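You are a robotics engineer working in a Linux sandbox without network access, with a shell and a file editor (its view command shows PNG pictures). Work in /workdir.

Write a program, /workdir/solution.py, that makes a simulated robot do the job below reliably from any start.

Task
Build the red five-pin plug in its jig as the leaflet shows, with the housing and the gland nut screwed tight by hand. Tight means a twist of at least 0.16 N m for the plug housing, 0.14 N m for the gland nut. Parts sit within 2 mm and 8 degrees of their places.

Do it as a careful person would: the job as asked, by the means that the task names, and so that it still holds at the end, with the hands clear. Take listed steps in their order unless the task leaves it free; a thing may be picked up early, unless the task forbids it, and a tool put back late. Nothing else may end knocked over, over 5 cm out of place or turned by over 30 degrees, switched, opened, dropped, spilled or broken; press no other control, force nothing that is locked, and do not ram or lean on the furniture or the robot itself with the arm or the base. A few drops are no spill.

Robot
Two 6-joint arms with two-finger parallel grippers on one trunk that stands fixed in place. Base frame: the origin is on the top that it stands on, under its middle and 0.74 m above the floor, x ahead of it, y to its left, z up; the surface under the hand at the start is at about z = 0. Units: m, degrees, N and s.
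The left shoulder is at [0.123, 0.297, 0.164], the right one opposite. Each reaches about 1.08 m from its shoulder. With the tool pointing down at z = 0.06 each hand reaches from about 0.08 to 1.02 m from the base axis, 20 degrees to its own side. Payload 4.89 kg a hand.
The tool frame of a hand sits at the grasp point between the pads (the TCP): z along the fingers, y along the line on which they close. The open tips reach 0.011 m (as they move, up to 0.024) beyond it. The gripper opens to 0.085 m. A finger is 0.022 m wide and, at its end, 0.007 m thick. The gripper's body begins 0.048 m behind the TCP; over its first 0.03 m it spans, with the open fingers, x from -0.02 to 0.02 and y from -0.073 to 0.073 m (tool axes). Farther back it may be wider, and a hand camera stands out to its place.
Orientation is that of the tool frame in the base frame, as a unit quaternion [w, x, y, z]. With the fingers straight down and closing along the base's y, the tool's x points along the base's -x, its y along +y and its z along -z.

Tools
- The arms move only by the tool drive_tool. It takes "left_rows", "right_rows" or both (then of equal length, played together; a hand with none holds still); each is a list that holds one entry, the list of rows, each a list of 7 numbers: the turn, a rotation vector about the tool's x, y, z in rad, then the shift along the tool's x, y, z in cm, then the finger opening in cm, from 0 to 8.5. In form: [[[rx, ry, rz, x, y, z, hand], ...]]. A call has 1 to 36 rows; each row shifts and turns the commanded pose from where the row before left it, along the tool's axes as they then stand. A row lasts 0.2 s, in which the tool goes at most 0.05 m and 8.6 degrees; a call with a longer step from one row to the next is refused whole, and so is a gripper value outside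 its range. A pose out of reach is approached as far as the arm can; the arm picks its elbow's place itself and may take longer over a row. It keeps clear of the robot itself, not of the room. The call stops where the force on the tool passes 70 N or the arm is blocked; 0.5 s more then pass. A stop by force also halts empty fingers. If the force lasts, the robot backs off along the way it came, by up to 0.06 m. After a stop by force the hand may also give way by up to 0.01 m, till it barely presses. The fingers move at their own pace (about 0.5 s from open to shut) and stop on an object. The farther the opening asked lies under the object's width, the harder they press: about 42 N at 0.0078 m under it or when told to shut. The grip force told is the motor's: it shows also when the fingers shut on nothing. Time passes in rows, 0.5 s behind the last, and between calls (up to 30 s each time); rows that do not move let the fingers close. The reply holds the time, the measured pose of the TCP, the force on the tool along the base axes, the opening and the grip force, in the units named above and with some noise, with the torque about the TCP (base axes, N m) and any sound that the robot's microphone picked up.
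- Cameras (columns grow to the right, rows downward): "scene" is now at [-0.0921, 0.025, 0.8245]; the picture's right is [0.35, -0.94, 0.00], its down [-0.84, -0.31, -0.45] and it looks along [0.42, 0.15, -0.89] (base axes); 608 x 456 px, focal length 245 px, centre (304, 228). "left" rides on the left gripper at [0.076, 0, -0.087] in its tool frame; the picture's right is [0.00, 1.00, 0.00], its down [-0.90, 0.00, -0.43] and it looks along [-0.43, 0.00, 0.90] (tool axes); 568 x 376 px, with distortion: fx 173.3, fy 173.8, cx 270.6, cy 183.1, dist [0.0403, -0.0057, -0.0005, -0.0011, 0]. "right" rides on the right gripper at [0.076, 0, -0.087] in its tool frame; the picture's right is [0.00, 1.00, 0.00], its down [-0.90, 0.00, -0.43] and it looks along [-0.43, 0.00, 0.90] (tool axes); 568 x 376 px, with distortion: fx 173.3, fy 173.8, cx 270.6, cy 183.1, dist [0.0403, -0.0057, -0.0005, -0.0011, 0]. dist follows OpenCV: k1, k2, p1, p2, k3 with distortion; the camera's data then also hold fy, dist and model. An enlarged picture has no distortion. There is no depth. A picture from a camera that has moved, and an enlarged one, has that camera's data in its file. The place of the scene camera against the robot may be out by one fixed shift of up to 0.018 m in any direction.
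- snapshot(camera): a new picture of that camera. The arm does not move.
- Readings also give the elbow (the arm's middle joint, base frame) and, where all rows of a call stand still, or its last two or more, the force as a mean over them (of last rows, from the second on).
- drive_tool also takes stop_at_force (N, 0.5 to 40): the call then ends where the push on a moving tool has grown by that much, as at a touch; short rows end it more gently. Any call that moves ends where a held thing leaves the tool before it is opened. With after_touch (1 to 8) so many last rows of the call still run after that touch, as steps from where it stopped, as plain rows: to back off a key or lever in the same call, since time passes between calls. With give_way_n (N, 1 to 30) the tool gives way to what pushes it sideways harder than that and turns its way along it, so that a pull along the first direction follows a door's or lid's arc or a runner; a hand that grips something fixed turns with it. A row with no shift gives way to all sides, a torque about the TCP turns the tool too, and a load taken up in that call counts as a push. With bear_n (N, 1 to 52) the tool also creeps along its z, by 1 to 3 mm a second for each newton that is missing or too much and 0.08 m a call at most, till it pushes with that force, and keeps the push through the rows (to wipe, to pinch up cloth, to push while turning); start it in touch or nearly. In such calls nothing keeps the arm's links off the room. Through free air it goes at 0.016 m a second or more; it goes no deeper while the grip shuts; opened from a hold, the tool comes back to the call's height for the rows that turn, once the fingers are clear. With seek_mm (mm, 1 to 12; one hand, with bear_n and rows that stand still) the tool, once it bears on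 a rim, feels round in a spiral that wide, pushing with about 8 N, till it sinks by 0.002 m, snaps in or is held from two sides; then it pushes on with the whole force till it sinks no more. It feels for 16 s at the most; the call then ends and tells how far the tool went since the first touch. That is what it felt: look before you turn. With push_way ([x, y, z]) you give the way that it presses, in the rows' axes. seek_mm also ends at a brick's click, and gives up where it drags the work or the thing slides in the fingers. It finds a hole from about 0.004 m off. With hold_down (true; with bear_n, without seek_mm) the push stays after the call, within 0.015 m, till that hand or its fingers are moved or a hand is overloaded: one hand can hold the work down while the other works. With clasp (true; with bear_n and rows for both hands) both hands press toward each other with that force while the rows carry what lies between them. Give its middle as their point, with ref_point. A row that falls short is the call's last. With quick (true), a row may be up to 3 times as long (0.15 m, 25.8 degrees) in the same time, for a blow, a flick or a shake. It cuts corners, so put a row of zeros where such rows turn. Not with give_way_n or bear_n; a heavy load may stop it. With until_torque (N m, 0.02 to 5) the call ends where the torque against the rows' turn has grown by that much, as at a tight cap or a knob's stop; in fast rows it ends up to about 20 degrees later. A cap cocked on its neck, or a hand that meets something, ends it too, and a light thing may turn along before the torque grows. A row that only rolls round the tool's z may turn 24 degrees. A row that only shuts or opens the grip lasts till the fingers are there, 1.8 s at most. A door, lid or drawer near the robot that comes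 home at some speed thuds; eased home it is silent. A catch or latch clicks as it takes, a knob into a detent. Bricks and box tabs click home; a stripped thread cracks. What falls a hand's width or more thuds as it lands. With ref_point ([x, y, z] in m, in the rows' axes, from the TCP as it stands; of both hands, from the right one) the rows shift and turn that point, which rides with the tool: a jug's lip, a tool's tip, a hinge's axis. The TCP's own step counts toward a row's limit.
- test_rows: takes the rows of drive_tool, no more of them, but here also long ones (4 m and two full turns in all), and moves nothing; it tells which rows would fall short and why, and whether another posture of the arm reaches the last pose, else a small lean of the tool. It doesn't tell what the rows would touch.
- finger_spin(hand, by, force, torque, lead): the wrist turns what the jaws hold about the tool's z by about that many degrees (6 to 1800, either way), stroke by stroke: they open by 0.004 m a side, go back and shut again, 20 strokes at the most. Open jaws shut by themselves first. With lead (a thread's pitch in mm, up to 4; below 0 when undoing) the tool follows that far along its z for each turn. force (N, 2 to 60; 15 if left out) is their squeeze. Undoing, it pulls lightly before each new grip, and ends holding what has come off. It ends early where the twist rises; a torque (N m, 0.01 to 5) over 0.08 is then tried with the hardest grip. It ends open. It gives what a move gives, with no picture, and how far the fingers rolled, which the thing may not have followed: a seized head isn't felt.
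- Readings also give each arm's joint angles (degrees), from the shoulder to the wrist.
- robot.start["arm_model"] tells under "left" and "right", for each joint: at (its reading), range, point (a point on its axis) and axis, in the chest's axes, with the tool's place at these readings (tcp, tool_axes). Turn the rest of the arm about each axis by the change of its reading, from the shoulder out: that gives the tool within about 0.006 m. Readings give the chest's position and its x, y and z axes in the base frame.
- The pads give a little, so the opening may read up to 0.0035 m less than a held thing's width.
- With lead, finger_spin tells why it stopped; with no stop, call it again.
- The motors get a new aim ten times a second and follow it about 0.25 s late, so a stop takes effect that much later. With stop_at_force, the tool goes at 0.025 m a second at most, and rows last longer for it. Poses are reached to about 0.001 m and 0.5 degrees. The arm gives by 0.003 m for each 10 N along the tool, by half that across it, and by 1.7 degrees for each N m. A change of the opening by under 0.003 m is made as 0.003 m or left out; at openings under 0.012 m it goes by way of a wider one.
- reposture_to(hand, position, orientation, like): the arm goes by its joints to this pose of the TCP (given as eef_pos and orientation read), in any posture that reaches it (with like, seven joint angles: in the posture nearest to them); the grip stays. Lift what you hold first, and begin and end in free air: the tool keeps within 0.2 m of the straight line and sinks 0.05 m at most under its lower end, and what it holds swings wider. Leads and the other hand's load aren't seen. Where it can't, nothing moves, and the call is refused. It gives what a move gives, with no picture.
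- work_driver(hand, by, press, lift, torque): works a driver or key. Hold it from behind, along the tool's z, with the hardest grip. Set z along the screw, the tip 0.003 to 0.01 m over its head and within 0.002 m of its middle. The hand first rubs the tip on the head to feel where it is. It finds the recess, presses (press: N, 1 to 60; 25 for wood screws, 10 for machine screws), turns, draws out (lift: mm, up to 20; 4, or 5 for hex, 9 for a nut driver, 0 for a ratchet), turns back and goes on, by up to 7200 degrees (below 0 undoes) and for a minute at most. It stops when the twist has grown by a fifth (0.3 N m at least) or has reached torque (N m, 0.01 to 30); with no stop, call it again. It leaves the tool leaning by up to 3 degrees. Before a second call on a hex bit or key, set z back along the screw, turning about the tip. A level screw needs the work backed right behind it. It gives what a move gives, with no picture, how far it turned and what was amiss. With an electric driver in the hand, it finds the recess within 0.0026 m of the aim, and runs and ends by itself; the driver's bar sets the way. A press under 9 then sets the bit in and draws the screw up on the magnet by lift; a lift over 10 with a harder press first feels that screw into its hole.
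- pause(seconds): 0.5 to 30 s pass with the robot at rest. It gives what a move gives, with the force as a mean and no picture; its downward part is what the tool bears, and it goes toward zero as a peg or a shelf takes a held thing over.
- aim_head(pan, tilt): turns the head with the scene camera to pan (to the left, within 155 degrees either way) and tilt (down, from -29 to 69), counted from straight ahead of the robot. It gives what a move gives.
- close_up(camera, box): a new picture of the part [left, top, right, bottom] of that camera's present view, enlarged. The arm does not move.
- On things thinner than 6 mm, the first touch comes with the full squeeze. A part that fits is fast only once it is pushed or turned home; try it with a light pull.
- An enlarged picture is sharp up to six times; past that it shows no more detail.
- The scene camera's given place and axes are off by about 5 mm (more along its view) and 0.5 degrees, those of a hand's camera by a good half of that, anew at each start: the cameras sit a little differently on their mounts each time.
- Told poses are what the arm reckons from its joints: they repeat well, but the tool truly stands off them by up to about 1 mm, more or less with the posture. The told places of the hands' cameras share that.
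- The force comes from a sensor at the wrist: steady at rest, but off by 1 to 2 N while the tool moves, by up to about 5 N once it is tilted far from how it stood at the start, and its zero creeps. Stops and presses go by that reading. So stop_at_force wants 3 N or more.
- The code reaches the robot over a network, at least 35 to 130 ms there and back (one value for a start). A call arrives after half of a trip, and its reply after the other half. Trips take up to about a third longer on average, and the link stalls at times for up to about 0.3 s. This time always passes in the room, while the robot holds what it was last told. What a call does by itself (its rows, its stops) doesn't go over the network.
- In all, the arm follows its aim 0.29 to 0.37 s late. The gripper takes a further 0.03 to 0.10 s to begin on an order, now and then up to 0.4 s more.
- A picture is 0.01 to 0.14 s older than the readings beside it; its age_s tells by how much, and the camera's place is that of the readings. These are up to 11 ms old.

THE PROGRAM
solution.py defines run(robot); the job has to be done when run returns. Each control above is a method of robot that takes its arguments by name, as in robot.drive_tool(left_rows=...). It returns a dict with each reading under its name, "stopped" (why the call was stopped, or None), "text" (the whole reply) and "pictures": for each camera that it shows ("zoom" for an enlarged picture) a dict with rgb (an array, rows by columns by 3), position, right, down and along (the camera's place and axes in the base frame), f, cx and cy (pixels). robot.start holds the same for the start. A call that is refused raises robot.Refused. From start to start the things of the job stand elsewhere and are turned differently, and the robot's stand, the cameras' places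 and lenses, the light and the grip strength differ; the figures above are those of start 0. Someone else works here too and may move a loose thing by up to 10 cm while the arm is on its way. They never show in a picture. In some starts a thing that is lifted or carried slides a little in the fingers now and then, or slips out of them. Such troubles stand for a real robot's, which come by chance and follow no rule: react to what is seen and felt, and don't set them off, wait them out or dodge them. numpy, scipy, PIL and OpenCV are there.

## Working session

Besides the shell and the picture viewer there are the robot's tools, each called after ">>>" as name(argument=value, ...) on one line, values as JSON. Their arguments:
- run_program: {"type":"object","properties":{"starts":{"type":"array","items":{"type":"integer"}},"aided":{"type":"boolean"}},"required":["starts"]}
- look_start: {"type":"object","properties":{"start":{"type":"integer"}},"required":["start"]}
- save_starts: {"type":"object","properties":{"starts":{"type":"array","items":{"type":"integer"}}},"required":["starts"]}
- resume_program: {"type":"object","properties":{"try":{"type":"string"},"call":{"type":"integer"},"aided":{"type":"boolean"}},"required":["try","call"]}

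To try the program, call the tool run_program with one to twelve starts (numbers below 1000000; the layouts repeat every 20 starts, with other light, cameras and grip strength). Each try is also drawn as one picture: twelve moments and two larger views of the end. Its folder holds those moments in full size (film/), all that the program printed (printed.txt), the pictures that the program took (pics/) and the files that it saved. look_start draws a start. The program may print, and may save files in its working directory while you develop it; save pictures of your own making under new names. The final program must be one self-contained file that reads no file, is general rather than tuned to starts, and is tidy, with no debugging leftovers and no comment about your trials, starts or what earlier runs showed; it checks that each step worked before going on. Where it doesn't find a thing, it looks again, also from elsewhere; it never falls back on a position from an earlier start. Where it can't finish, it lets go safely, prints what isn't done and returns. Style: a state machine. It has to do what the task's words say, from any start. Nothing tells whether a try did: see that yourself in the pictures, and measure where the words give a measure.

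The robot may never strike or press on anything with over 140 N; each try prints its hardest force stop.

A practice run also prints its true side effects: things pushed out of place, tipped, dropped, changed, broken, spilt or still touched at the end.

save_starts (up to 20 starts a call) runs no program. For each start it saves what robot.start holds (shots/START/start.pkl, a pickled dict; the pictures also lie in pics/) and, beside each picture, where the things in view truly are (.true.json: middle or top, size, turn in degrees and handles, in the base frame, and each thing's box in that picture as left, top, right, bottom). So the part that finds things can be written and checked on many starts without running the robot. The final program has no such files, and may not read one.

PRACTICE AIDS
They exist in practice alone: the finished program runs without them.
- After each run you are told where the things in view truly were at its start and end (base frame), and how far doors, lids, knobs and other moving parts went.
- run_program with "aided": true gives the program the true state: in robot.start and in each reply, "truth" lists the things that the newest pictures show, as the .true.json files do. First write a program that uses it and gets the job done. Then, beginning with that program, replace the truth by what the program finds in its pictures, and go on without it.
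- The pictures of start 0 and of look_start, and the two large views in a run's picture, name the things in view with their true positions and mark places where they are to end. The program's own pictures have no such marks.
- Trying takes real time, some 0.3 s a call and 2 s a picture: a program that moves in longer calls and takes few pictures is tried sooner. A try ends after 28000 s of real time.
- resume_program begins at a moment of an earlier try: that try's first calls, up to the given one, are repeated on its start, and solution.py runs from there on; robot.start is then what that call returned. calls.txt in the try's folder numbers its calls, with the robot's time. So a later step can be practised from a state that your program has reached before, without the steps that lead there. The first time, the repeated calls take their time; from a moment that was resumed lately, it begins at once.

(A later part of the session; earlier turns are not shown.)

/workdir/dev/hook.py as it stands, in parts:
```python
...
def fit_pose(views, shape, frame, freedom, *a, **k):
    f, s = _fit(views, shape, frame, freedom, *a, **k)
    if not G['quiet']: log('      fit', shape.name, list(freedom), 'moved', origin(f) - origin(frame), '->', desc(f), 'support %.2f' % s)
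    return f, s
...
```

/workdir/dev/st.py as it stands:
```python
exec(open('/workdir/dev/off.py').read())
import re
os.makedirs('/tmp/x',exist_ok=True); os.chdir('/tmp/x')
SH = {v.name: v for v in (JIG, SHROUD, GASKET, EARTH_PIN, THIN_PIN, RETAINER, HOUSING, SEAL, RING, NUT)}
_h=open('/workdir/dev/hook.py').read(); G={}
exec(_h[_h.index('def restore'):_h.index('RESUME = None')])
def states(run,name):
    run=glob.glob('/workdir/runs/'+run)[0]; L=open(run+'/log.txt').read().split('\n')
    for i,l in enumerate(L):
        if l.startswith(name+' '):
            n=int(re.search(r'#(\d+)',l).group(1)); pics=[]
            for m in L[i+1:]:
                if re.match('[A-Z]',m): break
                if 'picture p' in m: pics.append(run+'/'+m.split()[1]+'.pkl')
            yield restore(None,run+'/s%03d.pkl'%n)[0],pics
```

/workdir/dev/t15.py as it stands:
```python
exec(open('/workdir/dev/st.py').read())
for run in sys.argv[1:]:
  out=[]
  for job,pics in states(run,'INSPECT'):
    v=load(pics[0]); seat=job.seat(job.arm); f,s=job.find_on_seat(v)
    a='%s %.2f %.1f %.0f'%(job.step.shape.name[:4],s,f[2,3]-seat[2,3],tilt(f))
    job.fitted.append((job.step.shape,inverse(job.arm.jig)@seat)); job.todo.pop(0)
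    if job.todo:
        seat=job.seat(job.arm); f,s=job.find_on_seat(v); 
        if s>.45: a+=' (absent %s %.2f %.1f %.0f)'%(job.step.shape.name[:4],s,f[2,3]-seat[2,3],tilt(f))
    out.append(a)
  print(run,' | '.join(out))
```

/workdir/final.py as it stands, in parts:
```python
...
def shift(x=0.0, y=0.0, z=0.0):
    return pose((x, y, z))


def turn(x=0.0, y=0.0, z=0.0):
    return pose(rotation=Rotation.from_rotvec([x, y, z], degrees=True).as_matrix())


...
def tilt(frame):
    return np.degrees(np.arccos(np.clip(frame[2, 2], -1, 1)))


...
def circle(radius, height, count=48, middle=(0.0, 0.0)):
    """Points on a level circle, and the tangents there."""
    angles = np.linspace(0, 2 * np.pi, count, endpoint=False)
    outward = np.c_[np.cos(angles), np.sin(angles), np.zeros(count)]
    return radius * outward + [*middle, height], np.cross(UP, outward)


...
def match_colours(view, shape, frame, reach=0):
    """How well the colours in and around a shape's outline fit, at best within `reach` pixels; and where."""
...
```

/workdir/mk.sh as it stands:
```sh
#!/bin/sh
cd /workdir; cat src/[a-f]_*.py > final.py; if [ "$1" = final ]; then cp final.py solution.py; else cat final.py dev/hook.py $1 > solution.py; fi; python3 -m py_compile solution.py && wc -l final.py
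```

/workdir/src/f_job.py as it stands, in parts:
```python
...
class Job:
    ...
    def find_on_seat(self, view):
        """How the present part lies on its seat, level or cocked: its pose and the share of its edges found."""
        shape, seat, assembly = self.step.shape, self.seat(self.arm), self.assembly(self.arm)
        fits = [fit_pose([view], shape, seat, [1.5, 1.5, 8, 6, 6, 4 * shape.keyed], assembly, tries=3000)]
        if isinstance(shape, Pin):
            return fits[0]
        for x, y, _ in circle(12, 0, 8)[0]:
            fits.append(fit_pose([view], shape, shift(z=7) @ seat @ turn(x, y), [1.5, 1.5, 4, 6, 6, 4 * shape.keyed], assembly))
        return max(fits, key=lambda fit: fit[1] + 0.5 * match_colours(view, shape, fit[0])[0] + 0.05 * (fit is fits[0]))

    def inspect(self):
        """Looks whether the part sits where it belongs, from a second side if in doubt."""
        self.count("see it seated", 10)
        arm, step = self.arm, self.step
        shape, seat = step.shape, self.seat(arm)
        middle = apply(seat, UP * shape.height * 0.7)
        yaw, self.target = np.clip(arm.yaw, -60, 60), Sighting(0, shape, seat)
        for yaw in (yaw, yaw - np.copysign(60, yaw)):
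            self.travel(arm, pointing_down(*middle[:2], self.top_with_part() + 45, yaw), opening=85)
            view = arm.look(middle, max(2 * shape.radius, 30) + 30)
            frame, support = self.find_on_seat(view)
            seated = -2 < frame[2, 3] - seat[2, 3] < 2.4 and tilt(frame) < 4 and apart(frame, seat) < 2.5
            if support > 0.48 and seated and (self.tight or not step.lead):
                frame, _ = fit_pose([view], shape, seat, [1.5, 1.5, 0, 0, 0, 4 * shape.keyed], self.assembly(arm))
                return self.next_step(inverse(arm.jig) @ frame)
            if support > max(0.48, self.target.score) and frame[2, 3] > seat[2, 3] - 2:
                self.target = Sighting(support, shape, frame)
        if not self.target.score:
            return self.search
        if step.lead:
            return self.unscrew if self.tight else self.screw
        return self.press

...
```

```bash
cd /workdir && python3 - <<'EOF'
from dev.sub import *
cut('f_','        fits = [fit_pose([view], shape, seat, [1.5, 1.5, 8','    def inspect','''        guesses = [(seat, 1.5, 1.5), (seat, 8, 6)]
        if not isinstance(shape, Pin):
            guesses += [(shift(z=7) @ seat @ turn(x, y), 4, 6) for x, y, _ in circle(12, 0, 8)[0]]
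        fits = [fit_pose([view], shape, guess, [1.5, 1.5, rise, lean, lean, 4 * shape.keyed], assembly)
                for guess, rise, lean in guesses]
        colours = [0 if isinstance(shape, Pin) else match_colours(view, shape, frame)[0] for frame, _ in fits]
        return fits[np.argmax([support + 0.5 * colour - 0.005 * tilt(frame) for (frame, support), colour in zip(fits, colours)])]

''')
sub('f_','if support > 0.48 and seated','if support > 0.52 and seated')
sub('f_','max(0.48, self.target.score)','max(0.52, self.target.score)')
EOF
python3 dev/t15.py 022_start21 022_start25 022_start28; ./mk.sh
```

```text
022_start21 shro 0.63 0.6 0 | gask 0.63 7.2 12
022_start25 shro 0.63 0.7 0 | gask 0.60 0.3 0 | eart 0.86 0.7 0 | thin 0.91 1.5 0 | thin 0.90 1.4 0 | thin 0.92 1.4 0 | thin 0.92 1.3 0 | reta 0.71 0.9 0 | hous 0.61 1.2 0 | cabl 0.67 0.2 0 | clam 0.75 1.6 0 | glan 0.71 0.5 1
022_start28 shro 0.65 0.1 1 | gask 0.66 8.7 15
1283 final.py
```

>>> run_program(starts=[30,31,32,34,35,36,37,38,39,41,48,42], aided=true)

```text
start 30: the program ran to its end; ended at 600 s after 280 calls; force stops 0; side effects: none; picture: runs/026_start30/film.png
truly, at the start (base frame, m): plug shroud middle [0.282, 0.185, 0.031], turned -108.0 degrees; pin retainer middle [0.391, -0.164, 0.01], turned -99.0 degrees; gasket middle [0.204, 0.212, 0.007], turned -108.0 degrees; cable seal middle [0.382, -0.228, 0.013], turned -99.0 degrees; clamp ring middle [0.374, -0.28, 0.01], turned -99.0 degrees; thick earth pin middle [0.203, -0.177, 0.038], turned -111.0 degrees; plug housing middle [0.308, 0.266, 0.036], turned -108.0 degrees; gland nut middle [0.231, 0.295, 0.017], turned -108.0 degrees; five-pin plug leaflet middle [0.574, 0.076, 0.133], turned -93.0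 degrees; tower leaflet middle [0.614, -0.78, 0.133], turned -90.0 degrees; scorched tier middle [0.38, -0.54, 0.021], turned -90.0 degrees; socket tier middle [0.38, -0.64, 0.021], turned -90.0 degrees
truly, at the end (base frame, m): plug shroud middle [0.298, 0.0, 0.039], turned -89.0 degrees; pin retainer middle [0.3, 0.0, 0.071], turned -88.0 degrees; gasket middle [0.3, 0.0, 0.052], turned -108.0 degrees; cable seal middle [0.3, 0.0, 0.118], turned -100.0 degrees; clamp ring middle [0.3, 0.0, 0.124], turned -99.0 degrees; plug housing middle [0.3, 0.0, 0.087], turned -107.0 degrees; gland nut middle [0.3, 0.0, 0.123], turned -108.0 degrees; scorched tier middle [0.38, -0.54, 0.021], turned -90.0 degrees; tower lid middle [0.275, -0.54, 0.007], turned -90.0 degrees; housing tray middle [0.257, 0.239, 0.007], turned -108.0 degrees; gland tray middle [0.383, -0.218, 0.007], turned -99.0 degrees; pin holder middle [0.203, -0.177, 0.014], turned -111.0 degrees; socket tier middle [0.38, -0.64, 0.021], turned -90.0 degrees; charger tier middle [0.275, -0.64, 0.015], turned -90.0 degrees; electric cross screwdriver middle [0.339, 0.77, 0.159], turned -90.0 degrees; way bar (green end pushed in: it drives in; red: o middle [0.334, 0.77, 0.108], slid to 0.005 (shut -0.005, open 0.005)
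truly, parts that move: way bar (green end pushed in: it drives in; red: o slides from -5 (shut) to 5 (open) mm: 5 at the start, 5 to 5 on the way, 5 at the end
The plug is built.
real 1127 s, pictures 53

start 31: the program ran to its end; ended at 645 s after 326 calls; force stops 0; side effects: none; picture: runs/026_start31/film.png
truly, at the start (base frame, m): plug shroud middle [0.245, 0.161, 0.031], turned -67.0 degrees; pin retainer middle [0.322, -0.137, 0.01], turned -96.0 degrees; gasket middle [0.169, 0.129, 0.007], turned -67.0 degrees; cable seal middle [0.315, -0.202, 0.013], turned -96.0 degrees; clamp ring middle [0.31, -0.254, 0.01], turned -96.0 degrees; thick earth pin middle [0.14, -0.124, 0.038], turned -57.0 degrees; plug housing middle [0.211, 0.239, 0.036], turned -67.0 degrees; gland nut middle [0.134, 0.209, 0.017], turned -67.0 degrees; five-pin plug leaflet middle [0.54, 0.049, 0.133], turned -99.0 degrees; scorched tier middle [0.33, -0.54, 0.021], turned -90.0 degrees; gland tray middle [0.316, -0.192, 0.007], turned -96.0 degrees
truly, at the end (base frame, m): plug shroud middle [0.248, 0.0, 0.039], turned -91.0 degrees; pin retainer middle [0.25, -0.001, 0.071], turned -91.0 degrees; gasket middle [0.25, 0.0, 0.052], turned -69.0 degrees; cable seal middle [0.25, -0.001, 0.118], turned -96.0 degrees; clamp ring middle [0.25, -0.001, 0.124], turned -96.0 degrees; plug housing middle [0.25, 0.0, 0.087], turned -65.0 degrees; gland nut middle [0.25, 0.0, 0.123], turned -68.0 degrees; scorched tier middle [0.33, -0.54, 0.021], turned -90.0 degrees; gland tray middle [0.316, -0.192, 0.007], turned -96.0 degrees; tower lid middle [0.225, -0.54, 0.007], turned -90.0 degrees; socket tier middle [0.33, -0.64, 0.021], turned -90.0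 degrees; housing tray middle [0.191, 0.184, 0.007], turned -67.0 degrees; charger tier middle [0.225, -0.64, 0.015], turned -90.0 degrees
The plug is built.
real 1246 s, pictures 58

start 32: the program ran to its end; ended at 622 s after 304 calls; force stops 0; side effects: none; picture: runs/026_start32/film.png
truly, at the start (base frame, m): plug shroud middle [0.336, 0.337, 0.031], turned -104.0 degrees; pin retainer middle [0.321, -0.042, 0.01], turned -94.0 degrees; gasket middle [0.256, 0.358, 0.007], turned -104.0 degrees; cable seal middle [0.316, -0.107, 0.013], turned -94.0 degrees; clamp ring middle [0.312, -0.159, 0.01], turned -94.0 degrees; plug housing middle [0.356, 0.42, 0.036], turned -104.0 degrees; gland nut middle [0.277, 0.442, 0.017], turned -104.0 degrees; five-pin plug leaflet middle [0.534, 0.034, 0.133], turned -94.0 degrees; gland tray middle [0.317, -0.097, 0.007], turned -94.0 degrees; housing tray middle [0.307, 0.389, 0.007], turned -104.0 degrees
truly, at the end (base frame, m): plug shroud middle [0.248, 0.15, 0.039], turned -89.0 degrees; pin retainer middle [0.249, 0.15, 0.071], turned -88.0 degrees; gasket middle [0.25, 0.151, 0.052], turned -104.0 degrees; cable seal middle [0.25, 0.151, 0.118], turned -96.0 degrees; clamp ring middle [0.249, 0.151, 0.124], turned -94.0 degrees; plug housing middle [0.25, 0.15, 0.087], turned -102.0 degrees; gland nut middle [0.25, 0.15, 0.123], turned -103.0 degrees; scorched tier middle [0.33, -0.39, 0.021], turned -90.0 degrees; gland tray middle [0.317, -0.097, 0.007], turned -94.0 degrees; housing tray middle [0.307, 0.389, 0.007], turned -104.0 degrees; tower lid middle [0.225, -0.39, 0.007], turned -90.0 degrees; pin holder middle [0.201, -0.052, 0.014], turned -92.0 degrees;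 socket tier middle [0.33, -0.49, 0.021], turned -90.0 degrees; five-pin plug leaflet middle [0.534, 0.034, 0.133], turned -94.0 degrees; charger tier middle [0.225, -0.49, 0.015], turned -90.0 degrees
The plug is built.
real 1237 s, pictures 55

start 34: the program ran to its end; ended at 373 s after 168 calls; force stops 0; side effects: none; picture: runs/026_start34/film.png
truly, at the start (base frame, m): plug shroud middle [0.308, 0.201, 0.031], turned -92.0 degrees; pin retainer middle [0.367, -0.159, 0.01], turned -86.0 degrees; gasket middle [0.226, 0.205, 0.007], turned -92.0 degrees; cable seal middle [0.371, -0.223, 0.013], turned -86.0 degrees; clamp ring middle [0.375, -0.275, 0.01], turned -86.0 degrees; plug housing middle [0.311, 0.286, 0.036], turned -92.0 degrees; gland nut middle [0.229, 0.292, 0.017], turned -92.0 degrees; five-pin plug leaflet middle [0.563, -0.021, 0.133], turned -86.0 degrees; scorched tier middle [0.38, -0.54, 0.021], turned -90.0 degrees; housing tray middle [0.269, 0.245, 0.007], turned -92.0 degrees; socket tier middle [0.38, -0.64, 0.021], turned -90.0 degrees; gland tray middle [0.371, -0.213, 0.007], turned -86.0 degrees; tower leaflet middle [0.614, -0.78, 0.133], turned -90.0 degrees
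truly, at the end (base frame, m): plug shroud middle [0.378, 0.016, 0.027], turned -178.0 degrees; pin retainer middle [0.367, -0.159, 0.01], turned -86.0 degrees; gasket middle [0.226, 0.205, 0.007], turned -92.0 degrees; cable seal middle [0.371, -0.223, 0.013], turned -86.0 degrees; clamp ring middle [0.375, -0.275, 0.01], turned -86.0 degrees; thick earth pin middle [0.189, -0.079, 0.038], turned -61.0 degrees; thin pin middle [0.159, -0.026, 0.038], turned -61.0 degrees; thin pin middle [0.174, -0.053, 0.038], turned -61.0 degrees; thin pin middle [0.204, -0.105, 0.038], turned -61.0 degrees; thin pin middle [0.218, -0.131, 0.038], turned -61.0 degrees; plug housing middle [0.311, 0.286, 0.036], turned -92.0 degrees; gland nut middle [0.229, 0.292, 0.017], turned -92.0 degrees; housing tray middle [0.269, 0.245, 0.007], turned -92.0 degrees; scorched tier middle [0.38, -0.54, 0.021], turned -90.0 degrees; five-pin plug leaflet middle [0.563, -0.021, 0.133], turned -86.0 degrees; tower lid middle [0.275, -0.54, 0.007], turned -90.0 degrees
shroud: slipped out of the fingers
Stopped: too many tries to find it. Not done: shroud, gasket, earth pin, thin pin, thin pin, thin pin, thin pin, retainer, housing, cable seal, clamp ring, gland nut.
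real 691 s, pictures 48

start 35: the program ran to its end; ended at 700 s after 369 calls; force stops 0; side effects: none; picture: runs/026_start35/film.png
truly, at the start (base frame, m): plug shroud middle [0.203, 0.131, 0.031], turned -99.0 degrees; pin retainer middle [0.269, -0.214, 0.01], turned -95.0 degrees; gasket middle [0.122, 0.146, 0.007], turned -99.0 degrees; cable seal middle [0.263, -0.278, 0.013], turned -95.0 degrees; clamp ring middle [0.259, -0.33, 0.01], turned -95.0 degrees; plug housing middle [0.216, 0.215, 0.036], turned -99.0 degrees; gland nut middle [0.136, 0.232, 0.017], turned -99.0 degrees; five-pin plug leaflet middle [0.463, 0.055, 0.133], turned -94.0 degrees; scorched tier middle [0.28, -0.59, 0.021], turned -90.0 degrees; socket tier middle [0.28, -0.69, 0.021], turned -90.0 degrees; tower leaflet middle [0.514, -0.83, 0.133], turned -90.0 degrees; tower lid middle [0.175, -0.59, 0.007], turned -90.0 degrees; charger tier middle [0.175, -0.69, 0.015], turned -90.0 degrees; gland tray middle [0.264, -0.269, 0.007], turned -95.0 degrees
truly, at the end (base frame, m): plug shroud middle [0.198, -0.05, 0.039], turned -90.0 degrees; pin retainer middle [0.2, -0.05, 0.071], turned -90.0 degrees; gasket middle [0.2, -0.05, 0.052], turned -98.0 degrees; cable seal middle [0.2, -0.05, 0.118], turned -138.0 degrees; clamp ring middle [0.2, -0.05, 0.124], turned -95.0 degrees; plug housing middle [0.2, -0.05, 0.087], turned -100.0 degrees; gland nut middle [0.2, -0.05, 0.123], turned -54.0 degrees; scorched tier middle [0.28, -0.59, 0.021], turned -90.0 degrees; gland tray middle [0.264, -0.269, 0.007], turned -95.0 degrees; five-pin plug leaflet middle [0.463, 0.055, 0.133], turned -94.0 degrees; tower lid middle [0.175, -0.59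, 0.007], turned -90.0 degrees; housing tray middle [0.17, 0.18, 0.007], turned -99.0 degrees; socket tier middle [0.28, -0.69, 0.021], turned -90.0 degrees; pin holder middle [0.133, -0.234, 0.014], turned -76.0 degrees; electric cross screwdriver middle [0.239, 0.72, 0.159], turned -90.0 degrees; charger tier middle [0.175, -0.69, 0.015], turned -90.0 degrees
The plug is built.
real 1325 s, pictures 56

start 36: the program ran to its end; ended at 435 s after 251 calls; force stops 0; side effects: none; picture: runs/026_start36/film.png
truly, at the start (base frame, m): plug shroud middle [0.322, 0.206, 0.031], turned -59.0 degrees; pin retainer middle [0.38, -0.127, 0.01], turned -82.0 degrees; gasket middle [0.251, 0.164, 0.007], turned -59.0 degrees; cable seal middle [0.39, -0.192, 0.013], turned -82.0 degrees; clamp ring middle [0.397, -0.243, 0.01], turned -82.0 degrees; plug housing middle [0.278, 0.279, 0.036], turned -59.0 degrees; gland nut middle [0.206, 0.239, 0.017], turned -59.0 degrees; five-pin plug leaflet middle [0.597, -0.116, 0.133], turned -93.0 degrees; gland tray middle [0.388, -0.182, 0.007], turned -82.0 degrees; scorched tier middle [0.38, -0.54, 0.021], turned -90.0 degrees; pin holder middle [0.202, -0.068, 0.014], turned -62.0 degrees
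truly, at the end (base frame, m): plug shroud middle [0.298, 0.0, 0.039], turned -90.0 degrees; pin retainer middle [0.38, -0.127, 0.01], turned -82.0 degrees; gasket middle [0.3, 0.0, 0.052], turned -58.0 degrees; cable seal middle [0.39, -0.192, 0.013], turned -82.0 degrees; clamp ring middle [0.397, -0.243, 0.01], turned -82.0 degrees; thick earth pin middle [0.287, -0.001, 0.05], turned -47.0 degrees; thin pin middle [0.311, -0.008, 0.05], turned -44.0 degrees; thin pin middle [0.296, 0.012, 0.05], turned -74.0 degrees; thin pin middle [0.296, -0.013, 0.05], turned -66.0 degrees; thin pin middle [0.311, 0.007, 0.05], turned -44.0 degrees; plug housing middle [0.278, 0.279, 0.036], turned -59.0 degrees; gland nut middle [0.206, 0.239, 0.017], turned -59.0 degrees; gland tray middle [0.388, -0.182, 0.007], turned -82.0 degrees; pin holder middle [0.202, -0.068, 0.014], turned -62.0 degrees; five-pin plug leaflet middle [0.597, -0.116, 0.133], turned -93.0 degrees; housing tray middle [0.265, 0.222, 0.007], turned -59.0 degrees
truly, parts that move: way bar (green end pushed in: it drives in; red: o slides from -5 (shut) to 5 (open) mm: 5 at the start, 5 to 5 on the way, 5 at the end
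Stopped: too many tries to pick it up. Not done: retainer, housing, cable seal, clamp ring, gland nut.
real 785 s, pictures 47

start 37: the program ran to its end; ended at 616 s after 288 calls; force stops 0; side effects: none; picture: runs/026_start37/film.png
truly, at the start (base frame, m): plug shroud middle [0.249, 0.146, 0.031], turned -86.0 degrees; pin retainer middle [0.255, -0.148, 0.01], turned -85.0 degrees; gasket middle [0.167, 0.141, 0.007], turned -86.0 degrees; cable seal middle [0.26, -0.213, 0.013], turned -85.0 degrees; clamp ring middle [0.264, -0.265, 0.01], turned -85.0 degrees; plug housing middle [0.242, 0.231, 0.036], turned -86.0 degrees; gland nut middle [0.16, 0.228, 0.017], turned -86.0 degrees; five-pin plug leaflet middle [0.454, 0.052, 0.133], turned -89.0 degrees; scorched tier middle [0.28, -0.54, 0.021], turned -90.0 degrees; socket tier middle [0.28, -0.64, 0.021], turned -90.0 degrees; tower lid middle [0.175, -0.54, 0.007], turned -90.0 degrees; gland tray middle [0.259, -0.203, 0.007], turned -85.0 degrees; housing tray middle [0.205, 0.186, 0.007], turned -86.0 degrees; tower leaflet middle [0.514, -0.78, 0.133], turned -90.0 degrees; charger tier middle [0.175, -0.64, 0.015], turned -90.0 degrees
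truly, at the end (base frame, m): plug shroud middle [0.198, 0.0, 0.039], turned -90.0 degrees; pin retainer middle [0.2, -0.001, 0.071], turned -90.0 degrees; gasket middle [0.2, -0.001, 0.052], turned -86.0 degrees; cable seal middle [0.2, -0.001, 0.118], turned -56.0 degrees; clamp ring middle [0.201, -0.001, 0.124], turned -85.0 degrees; plug housing middle [0.2, 0.0, 0.087], turned -82.0 degrees; gland nut middle [0.2, 0.0, 0.123], turned -72.0 degrees; scorched tier middle [0.28, -0.54, 0.021], turned -90.0 degrees; gland tray middle [0.259, -0.203, 0.007], turned -85.0 degrees; tower lid middle [0.175, -0.54, 0.007], turned -90.0 degrees; housing tray middle [0.205, 0.186, 0.007], turned -86.0 degrees; socket tier middle [0.28, -0.64, 0.021], turned -90.0 degrees; five-pin plug leaflet middle [0.454, 0.052, 0.133], turned -89.0 degrees; electric cross screwdriver middle [0.239, 0.77, 0.159], turned -90.0 degrees; charger tier middle [0.175, -0.64, 0.015], turned -90.0 degrees
The plug is built.
real 1244 s, pictures 53

start 38: the program ran to its end; ended at 617 s after 277 calls; force stops 0; side effects: none; picture: runs/026_start38/film.png
truly, at the start (base frame, m): plug shroud middle [0.341, 0.15, 0.031], turned -119.0 degrees; pin retainer middle [0.411, -0.164, 0.01], turned -110.0 degrees; gasket middle [0.269, 0.191, 0.007], turned -119.0 degrees; cable seal middle [0.389, -0.225, 0.013], turned -110.0 degrees; clamp ring middle [0.371, -0.274, 0.01], turned -110.0 degrees; plug housing middle [0.381, 0.225, 0.036], turned -119.0 degrees; gland nut middle [0.311, 0.267, 0.017], turned -119.0 degrees; five-pin plug leaflet middle [0.601, -0.009, 0.133], turned -93.0 degrees; scorched tier middle [0.38, -0.54, 0.021], turned -90.0 degrees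; housing tray middle [0.326, 0.207, 0.007], turned -119.0 degrees; gland tray middle [0.392, -0.216, 0.007], turned -110.0 degrees; socket tier middle [0.38, -0.64, 0.021], turned -90.0 degrees; tower lid middle [0.275, -0.54, 0.007], turned -90.0 degrees; charger tier middle [0.275, -0.64, 0.015], turned -90.0 degrees
truly, at the end (base frame, m): plug shroud middle [0.298, 0.0, 0.039], turned -91.0 degrees; pin retainer middle [0.3, 0.0, 0.071], turned -91.0 degrees; gasket middle [0.3, 0.001, 0.052], turned -120.0 degrees; cable seal middle [0.299, 0.0, 0.118], turned -110.0 degrees; clamp ring middle [0.3, 0.0, 0.124], turned -107.0 degrees; plug housing middle [0.3, 0.0, 0.087], turned -121.0 degrees; gland nut middle [0.3, 0.0, 0.123], turned -118.0 degrees; scorched tier middle [0.38, -0.54, 0.021], turned -90.0 degrees; tower lid middle [0.275, -0.54, 0.007], turned -90.0 degrees; gland tray middle [0.392, -0.216, 0.007], turned -110.0 degrees; housing tray middle [0.326, 0.207, 0.007], turned -119.0 degrees; socket tier middle [0.38, -0.64, 0.021], turned -90.0 degrees; charger tier middle [0.275, -0.64, 0.015], turned -90.0 degrees; pin holder middle [0.171, -0.163, 0.014], turned -122.0 degrees; electric cross screwdriver middle [0.339, 0.77, 0.159], turned -90.0 degrees
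earth pin: slipped out of the fingers
The plug is built.
real 1213 s, pictures 55

start 39: the program ran to its end; ended at 724 s after 355 calls; force stops 0; side effects: none; picture: runs/026_start39/film.png
truly, at the start (base frame, m): plug shroud middle [0.31, 0.189, 0.031], turned -77.0 degrees; pin retainer middle [0.373, -0.174, 0.01], turned -103.0 degrees; gasket middle [0.229, 0.171, 0.007], turned -77.0 degrees; cable seal middle [0.358, -0.237, 0.013], turned -103.0 degrees; clamp ring middle [0.347, -0.288, 0.01], turned -103.0 degrees; plug housing middle [0.29, 0.272, 0.036], turned -77.0 degrees; gland nut middle [0.209, 0.256, 0.017], turned -77.0 degrees; five-pin plug leaflet middle [0.591, -0.02, 0.133], turned -85.0 degrees; scorched tier middle [0.38, -0.54, 0.021], turned -90.0 degrees; socket tier middle [0.38, -0.64, 0.021], turned -90.0 degrees; tower leaflet middle [0.614, -0.78, 0.133], turned -90.0 degrees; charger tier middle [0.275, -0.64, 0.015], turned -90.0 degrees; housing tray middle [0.26, 0.222, 0.007], turned -77.0 degrees; gland tray middle [0.361, -0.228, 0.007], turned -103.0 degrees; tower foot middle [0.305, -0.78, 0.07], turned -90.0 degrees
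truly, at the end (base frame, m): plug shroud middle [0.298, 0.0, 0.039], turned -90.0 degrees; pin retainer middle [0.3, -0.001, 0.071], turned -90.0 degrees; gasket middle [0.3, 0.0, 0.052], turned -79.0 degrees; cable seal middle [0.301, -0.001, 0.118], turned -103.0 degrees; clamp ring middle [0.301, -0.001, 0.124], turned -104.0 degrees; plug housing middle [0.3, 0.0, 0.087], turned -77.0 degrees; gland nut middle [0.3, 0.0, 0.123], turned -75.0 degrees; scorched tier middle [0.38, -0.54, 0.021], turned -90.0 degrees; gland tray middle [0.361, -0.228, 0.007], turned -103.0 degrees; tower lid middle [0.275, -0.54, 0.007], turned -90.0 degrees; housing tray middle [0.26, 0.222, 0.007], turned -77.0 degrees; socket tier middle [0.38, -0.64, 0.021], turned -90.0 degrees; pin holder middle [0.189, -0.16, 0.014], turned -60.0 degrees; charger tier middle [0.275, -0.64, 0.015], turned -90.0 degrees; electric cross screwdriver middle [0.339, 0.77, 0.159], turned -90.0 degrees; way bar (green end pushed in: it drives in; red: o middle [0.334, 0.77, 0.108], slid to 0.005 (shut -0.005, open 0.005)
truly, parts that move: way bar (green end pushed in: it drives in; red: o slides from -5 (shut) to 5 (open) mm: 5 at the start, 5 to 5 on the way, 5 at the end
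The plug is built.
real 1346 s, pictures 60

start 41: the program ran to its end; ended at 624 s after 291 calls; force stops 0; side effects: none; picture: runs/026_start41/film.png
truly, at the start (base frame, m): plug shroud middle [0.397, 0.157, 0.031], turned -103.0 degrees; pin retainer middle [0.449, -0.138, 0.01], turned -100.0 degrees; gasket middle [0.317, 0.176, 0.007], turned -103.0 degrees; cable seal middle [0.438, -0.202, 0.013], turned -100.0 degrees; clamp ring middle [0.429, -0.253, 0.01], turned -100.0 degrees; thick earth pin middle [0.203, -0.205, 0.038], turned -122.0 degrees; plug housing middle [0.416, 0.24, 0.036], turned -103.0 degrees; gland nut middle [0.337, 0.261, 0.017], turned -103.0 degrees; five-pin plug leaflet middle [0.622, -0.003, 0.133], turned -90.0 degrees; scorched tier middle [0.38, -0.54, 0.021], turned -90.0 degrees; gland tray middle [0.44, -0.192, 0.007], turned -100.0 degrees; housing tray middle [0.367, 0.208, 0.007], turned -103.0 degrees; socket tier middle [0.38, -0.64, 0.021], turned -90.0 degrees; tower lid middle [0.275, -0.54, 0.007], turned -90.0 degrees
truly, at the end (base frame, m): plug shroud middle [0.298, 0.0, 0.039], turned -89.0 degrees; pin retainer middle [0.3, 0.0, 0.071], turned -89.0 degrees; gasket middle [0.3, 0.0, 0.052], turned -100.0 degrees; cable seal middle [0.3, 0.0, 0.118], turned -98.0 degrees; clamp ring middle [0.3, 0.0, 0.124], turned -96.0 degrees; plug housing middle [0.3, 0.0, 0.087], turned -102.0 degrees; gland nut middle [0.3, 0.0, 0.123], turned -101.0 degrees; scorched tier middle [0.38, -0.54, 0.021], turned -90.0 degrees; tower lid middle [0.275, -0.54, 0.007], turned -90.0 degrees; housing tray middle [0.367, 0.208, 0.007], turned -103.0 degrees; pin holder middle [0.203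, -0.205, 0.014], turned -122.0 degrees; gland tray middle [0.44, -0.192, 0.007], turned -100.0 degrees; socket tier middle [0.38, -0.64, 0.021], turned -90.0 degrees; charger tier middle [0.275, -0.64, 0.015], turned -90.0 degrees; electric cross screwdriver middle [0.339, 0.77, 0.159], turned -90.0 degrees
The plug is built.
real 1224 s, pictures 56

start 48: the program ran to its end; ended at 630 s after 303 calls; force stops 0; side effects: none; picture: runs/026_start48/film.png
truly, at the start (base frame, m): plug shroud middle [0.331, 0.216, 0.031], turned -62.0 degrees; pin retainer middle [0.282, -0.194, 0.01], turned -74.0 degrees; gasket middle [0.257, 0.178, 0.007], turned -62.0 degrees; cable seal middle [0.301, -0.256, 0.013], turned -74.0 degrees; clamp ring middle [0.315, -0.306, 0.01], turned -74.0 degrees; plug housing middle [0.29, 0.291, 0.036], turned -62.0 degrees; gland nut middle [0.216, 0.255, 0.017], turned -62.0 degrees; five-pin plug leaflet middle [0.602, 0.079, 0.133], turned -92.0 degrees; tower leaflet middle [0.614, -0.78, 0.133], turned -90.0 degrees; housing tray middle [0.274, 0.235, 0.007], turned -62.0 degrees
truly, at the end (base frame, m): plug shroud middle [0.297, 0.0, 0.039], turned -90.0 degrees; gasket middle [0.299, -0.001, 0.052], turned -63.0 degrees; cable seal middle [0.299, 0.0, 0.118], turned -94.0 degrees; plug housing middle [0.3, 0.0, 0.087], turned -63.0 degrees; gland nut middle [0.3, 0.0, 0.123], turned -64.0 degrees; scorched tier middle [0.38, -0.54, 0.021], turned -90.0 degrees; gland tray middle [0.298, -0.247, 0.007], turned -74.0 degrees; housing tray middle [0.274, 0.235, 0.007], turned -62.0 degrees; tower lid middle [0.275, -0.54, 0.007], turned -90.0 degrees; socket tier middle [0.38, -0.64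, 0.021], turned -90.0 degrees; charger tier middle [0.275, -0.64, 0.015], turned -90.0 degrees; electric cross screwdriver middle [0.339, 0.77, 0.159], turned -90.0 degrees
The plug is built.
real 1209 s, pictures 57

start 42: the program ran to its end; ended at 583 s after 287 calls; force stops 0; side effects: none; picture: runs/026_start42/film.png
truly, at the start (base frame, m): plug shroud middle [0.292, 0.161, 0.031], turned -63.0 degrees; pin retainer middle [0.358, -0.177, 0.01], turned -92.0 degrees; gasket middle [0.218, 0.124, 0.007], turned -63.0 degrees; cable seal middle [0.355, -0.242, 0.013], turned -92.0 degrees; clamp ring middle [0.353, -0.294, 0.01], turned -92.0 degrees; plug housing middle [0.253, 0.236, 0.036], turned -63.0 degrees; gland nut middle [0.178, 0.202, 0.017], turned -63.0 degrees; five-pin plug leaflet middle [0.579, -0.029, 0.133], turned -92.0 degrees; scorched tier middle [0.38, -0.54, 0.021], turned -90.0 degrees; gland tray middle [0.356, -0.232, 0.007], turned -92.0 degrees; housing tray middle [0.236, 0.181, 0.007], turned -63.0 degrees
truly, at the end (base frame, m): plug shroud middle [0.298, 0.0, 0.039], turned -91.0 degrees; pin retainer middle [0.3, 0.0, 0.071], turned -90.0 degrees; gasket middle [0.3, -0.001, 0.052], turned -64.0 degrees; cable seal middle [0.3, -0.001, 0.118], turned -95.0 degrees; clamp ring middle [0.3, -0.001, 0.124], turned -93.0 degrees; plug housing middle [0.3, 0.0, 0.087], turned -64.0 degrees; gland nut middle [0.3, 0.0, 0.123], turned -65.0 degrees; scorched tier middle [0.38, -0.54, 0.021], turned -90.0 degrees; gland tray middle [0.356, -0.232, 0.007], turned -92.0 degrees; tower lid middle [0.275, -0.54, 0.007], turned -90.0 degrees; housing tray middle [0.236, 0.181, 0.007], turned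 -63.0 degrees; socket tier middle [0.38, -0.64, 0.021], turned -90.0 degrees; charger tier middle [0.275, -0.64, 0.015], turned -90.0 degrees; pin holder middle [0.202, -0.145, 0.014], turned -78.0 degrees; electric cross screwdriver middle [0.339, 0.77, 0.159], turned -90.0 degrees
The plug is built.
real 1127 s, pictures 53
```

```bash
cd /workdir; python3 dev/sum.py 026
```

```text
026_start30 gland nut:sa(15)pclirwv | The plug is built.
026_start31 earth pin:sasapclirv | retainer:saapclirv | housing:sa(15)pclirwv | gland nut:sa(15)pclirwv | The plug is built.
026_start32 gasket:sa(30)pclirv | earth pin:sasapclirv | gland nut:sa(15)pclirwv | The plug is built.
026_start34 shroud:sapcXsssssssG Stopped: too many tries to find it. Not done: shroud, gasket, earth pin, thin pin, thin
026_start35 earth pin:sa(15)pclirv | thin pin:sa(30)pclirv | thin pin:sa(15)pclirv | retainer:sapcli~rv | cable seal:sa(15)papapclirv | clamp ring:sa(15)pclirv | gland nut:sa(15)pclirwv | The plug is built.
026_start36 thin pin:sapcli~rv | retainer:sapapapapapapapapapG Stopped: too many tries to pick it up. Not done: retainer, housing, cable seal, clamp r
026_start37 clamp ring:sa(15)pcli~rv | gland nut:sa(15)pclirwv | The plug is built.
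026_start38 earth pin:sapcXsapclirv | retainer:sapcli~rv | The plug is built.
026_start39 gasket:sapclirvPv | thin pin:sapcli~rv | thin pin:sapapapapapclirv | gland nut:sa(15)pclirwv | The plug is built.
026_start41 gasket:sapclirvPv | thin pin:sa(15)pclirv | The plug is built.
026_start42 gland nut:sa(15)pclirwv | The plug is built.
026_start48 gasket:sapclirvPv | cable seal:sapaapclirv | gland nut:sa(15)pclirwv | The plug is built.
```

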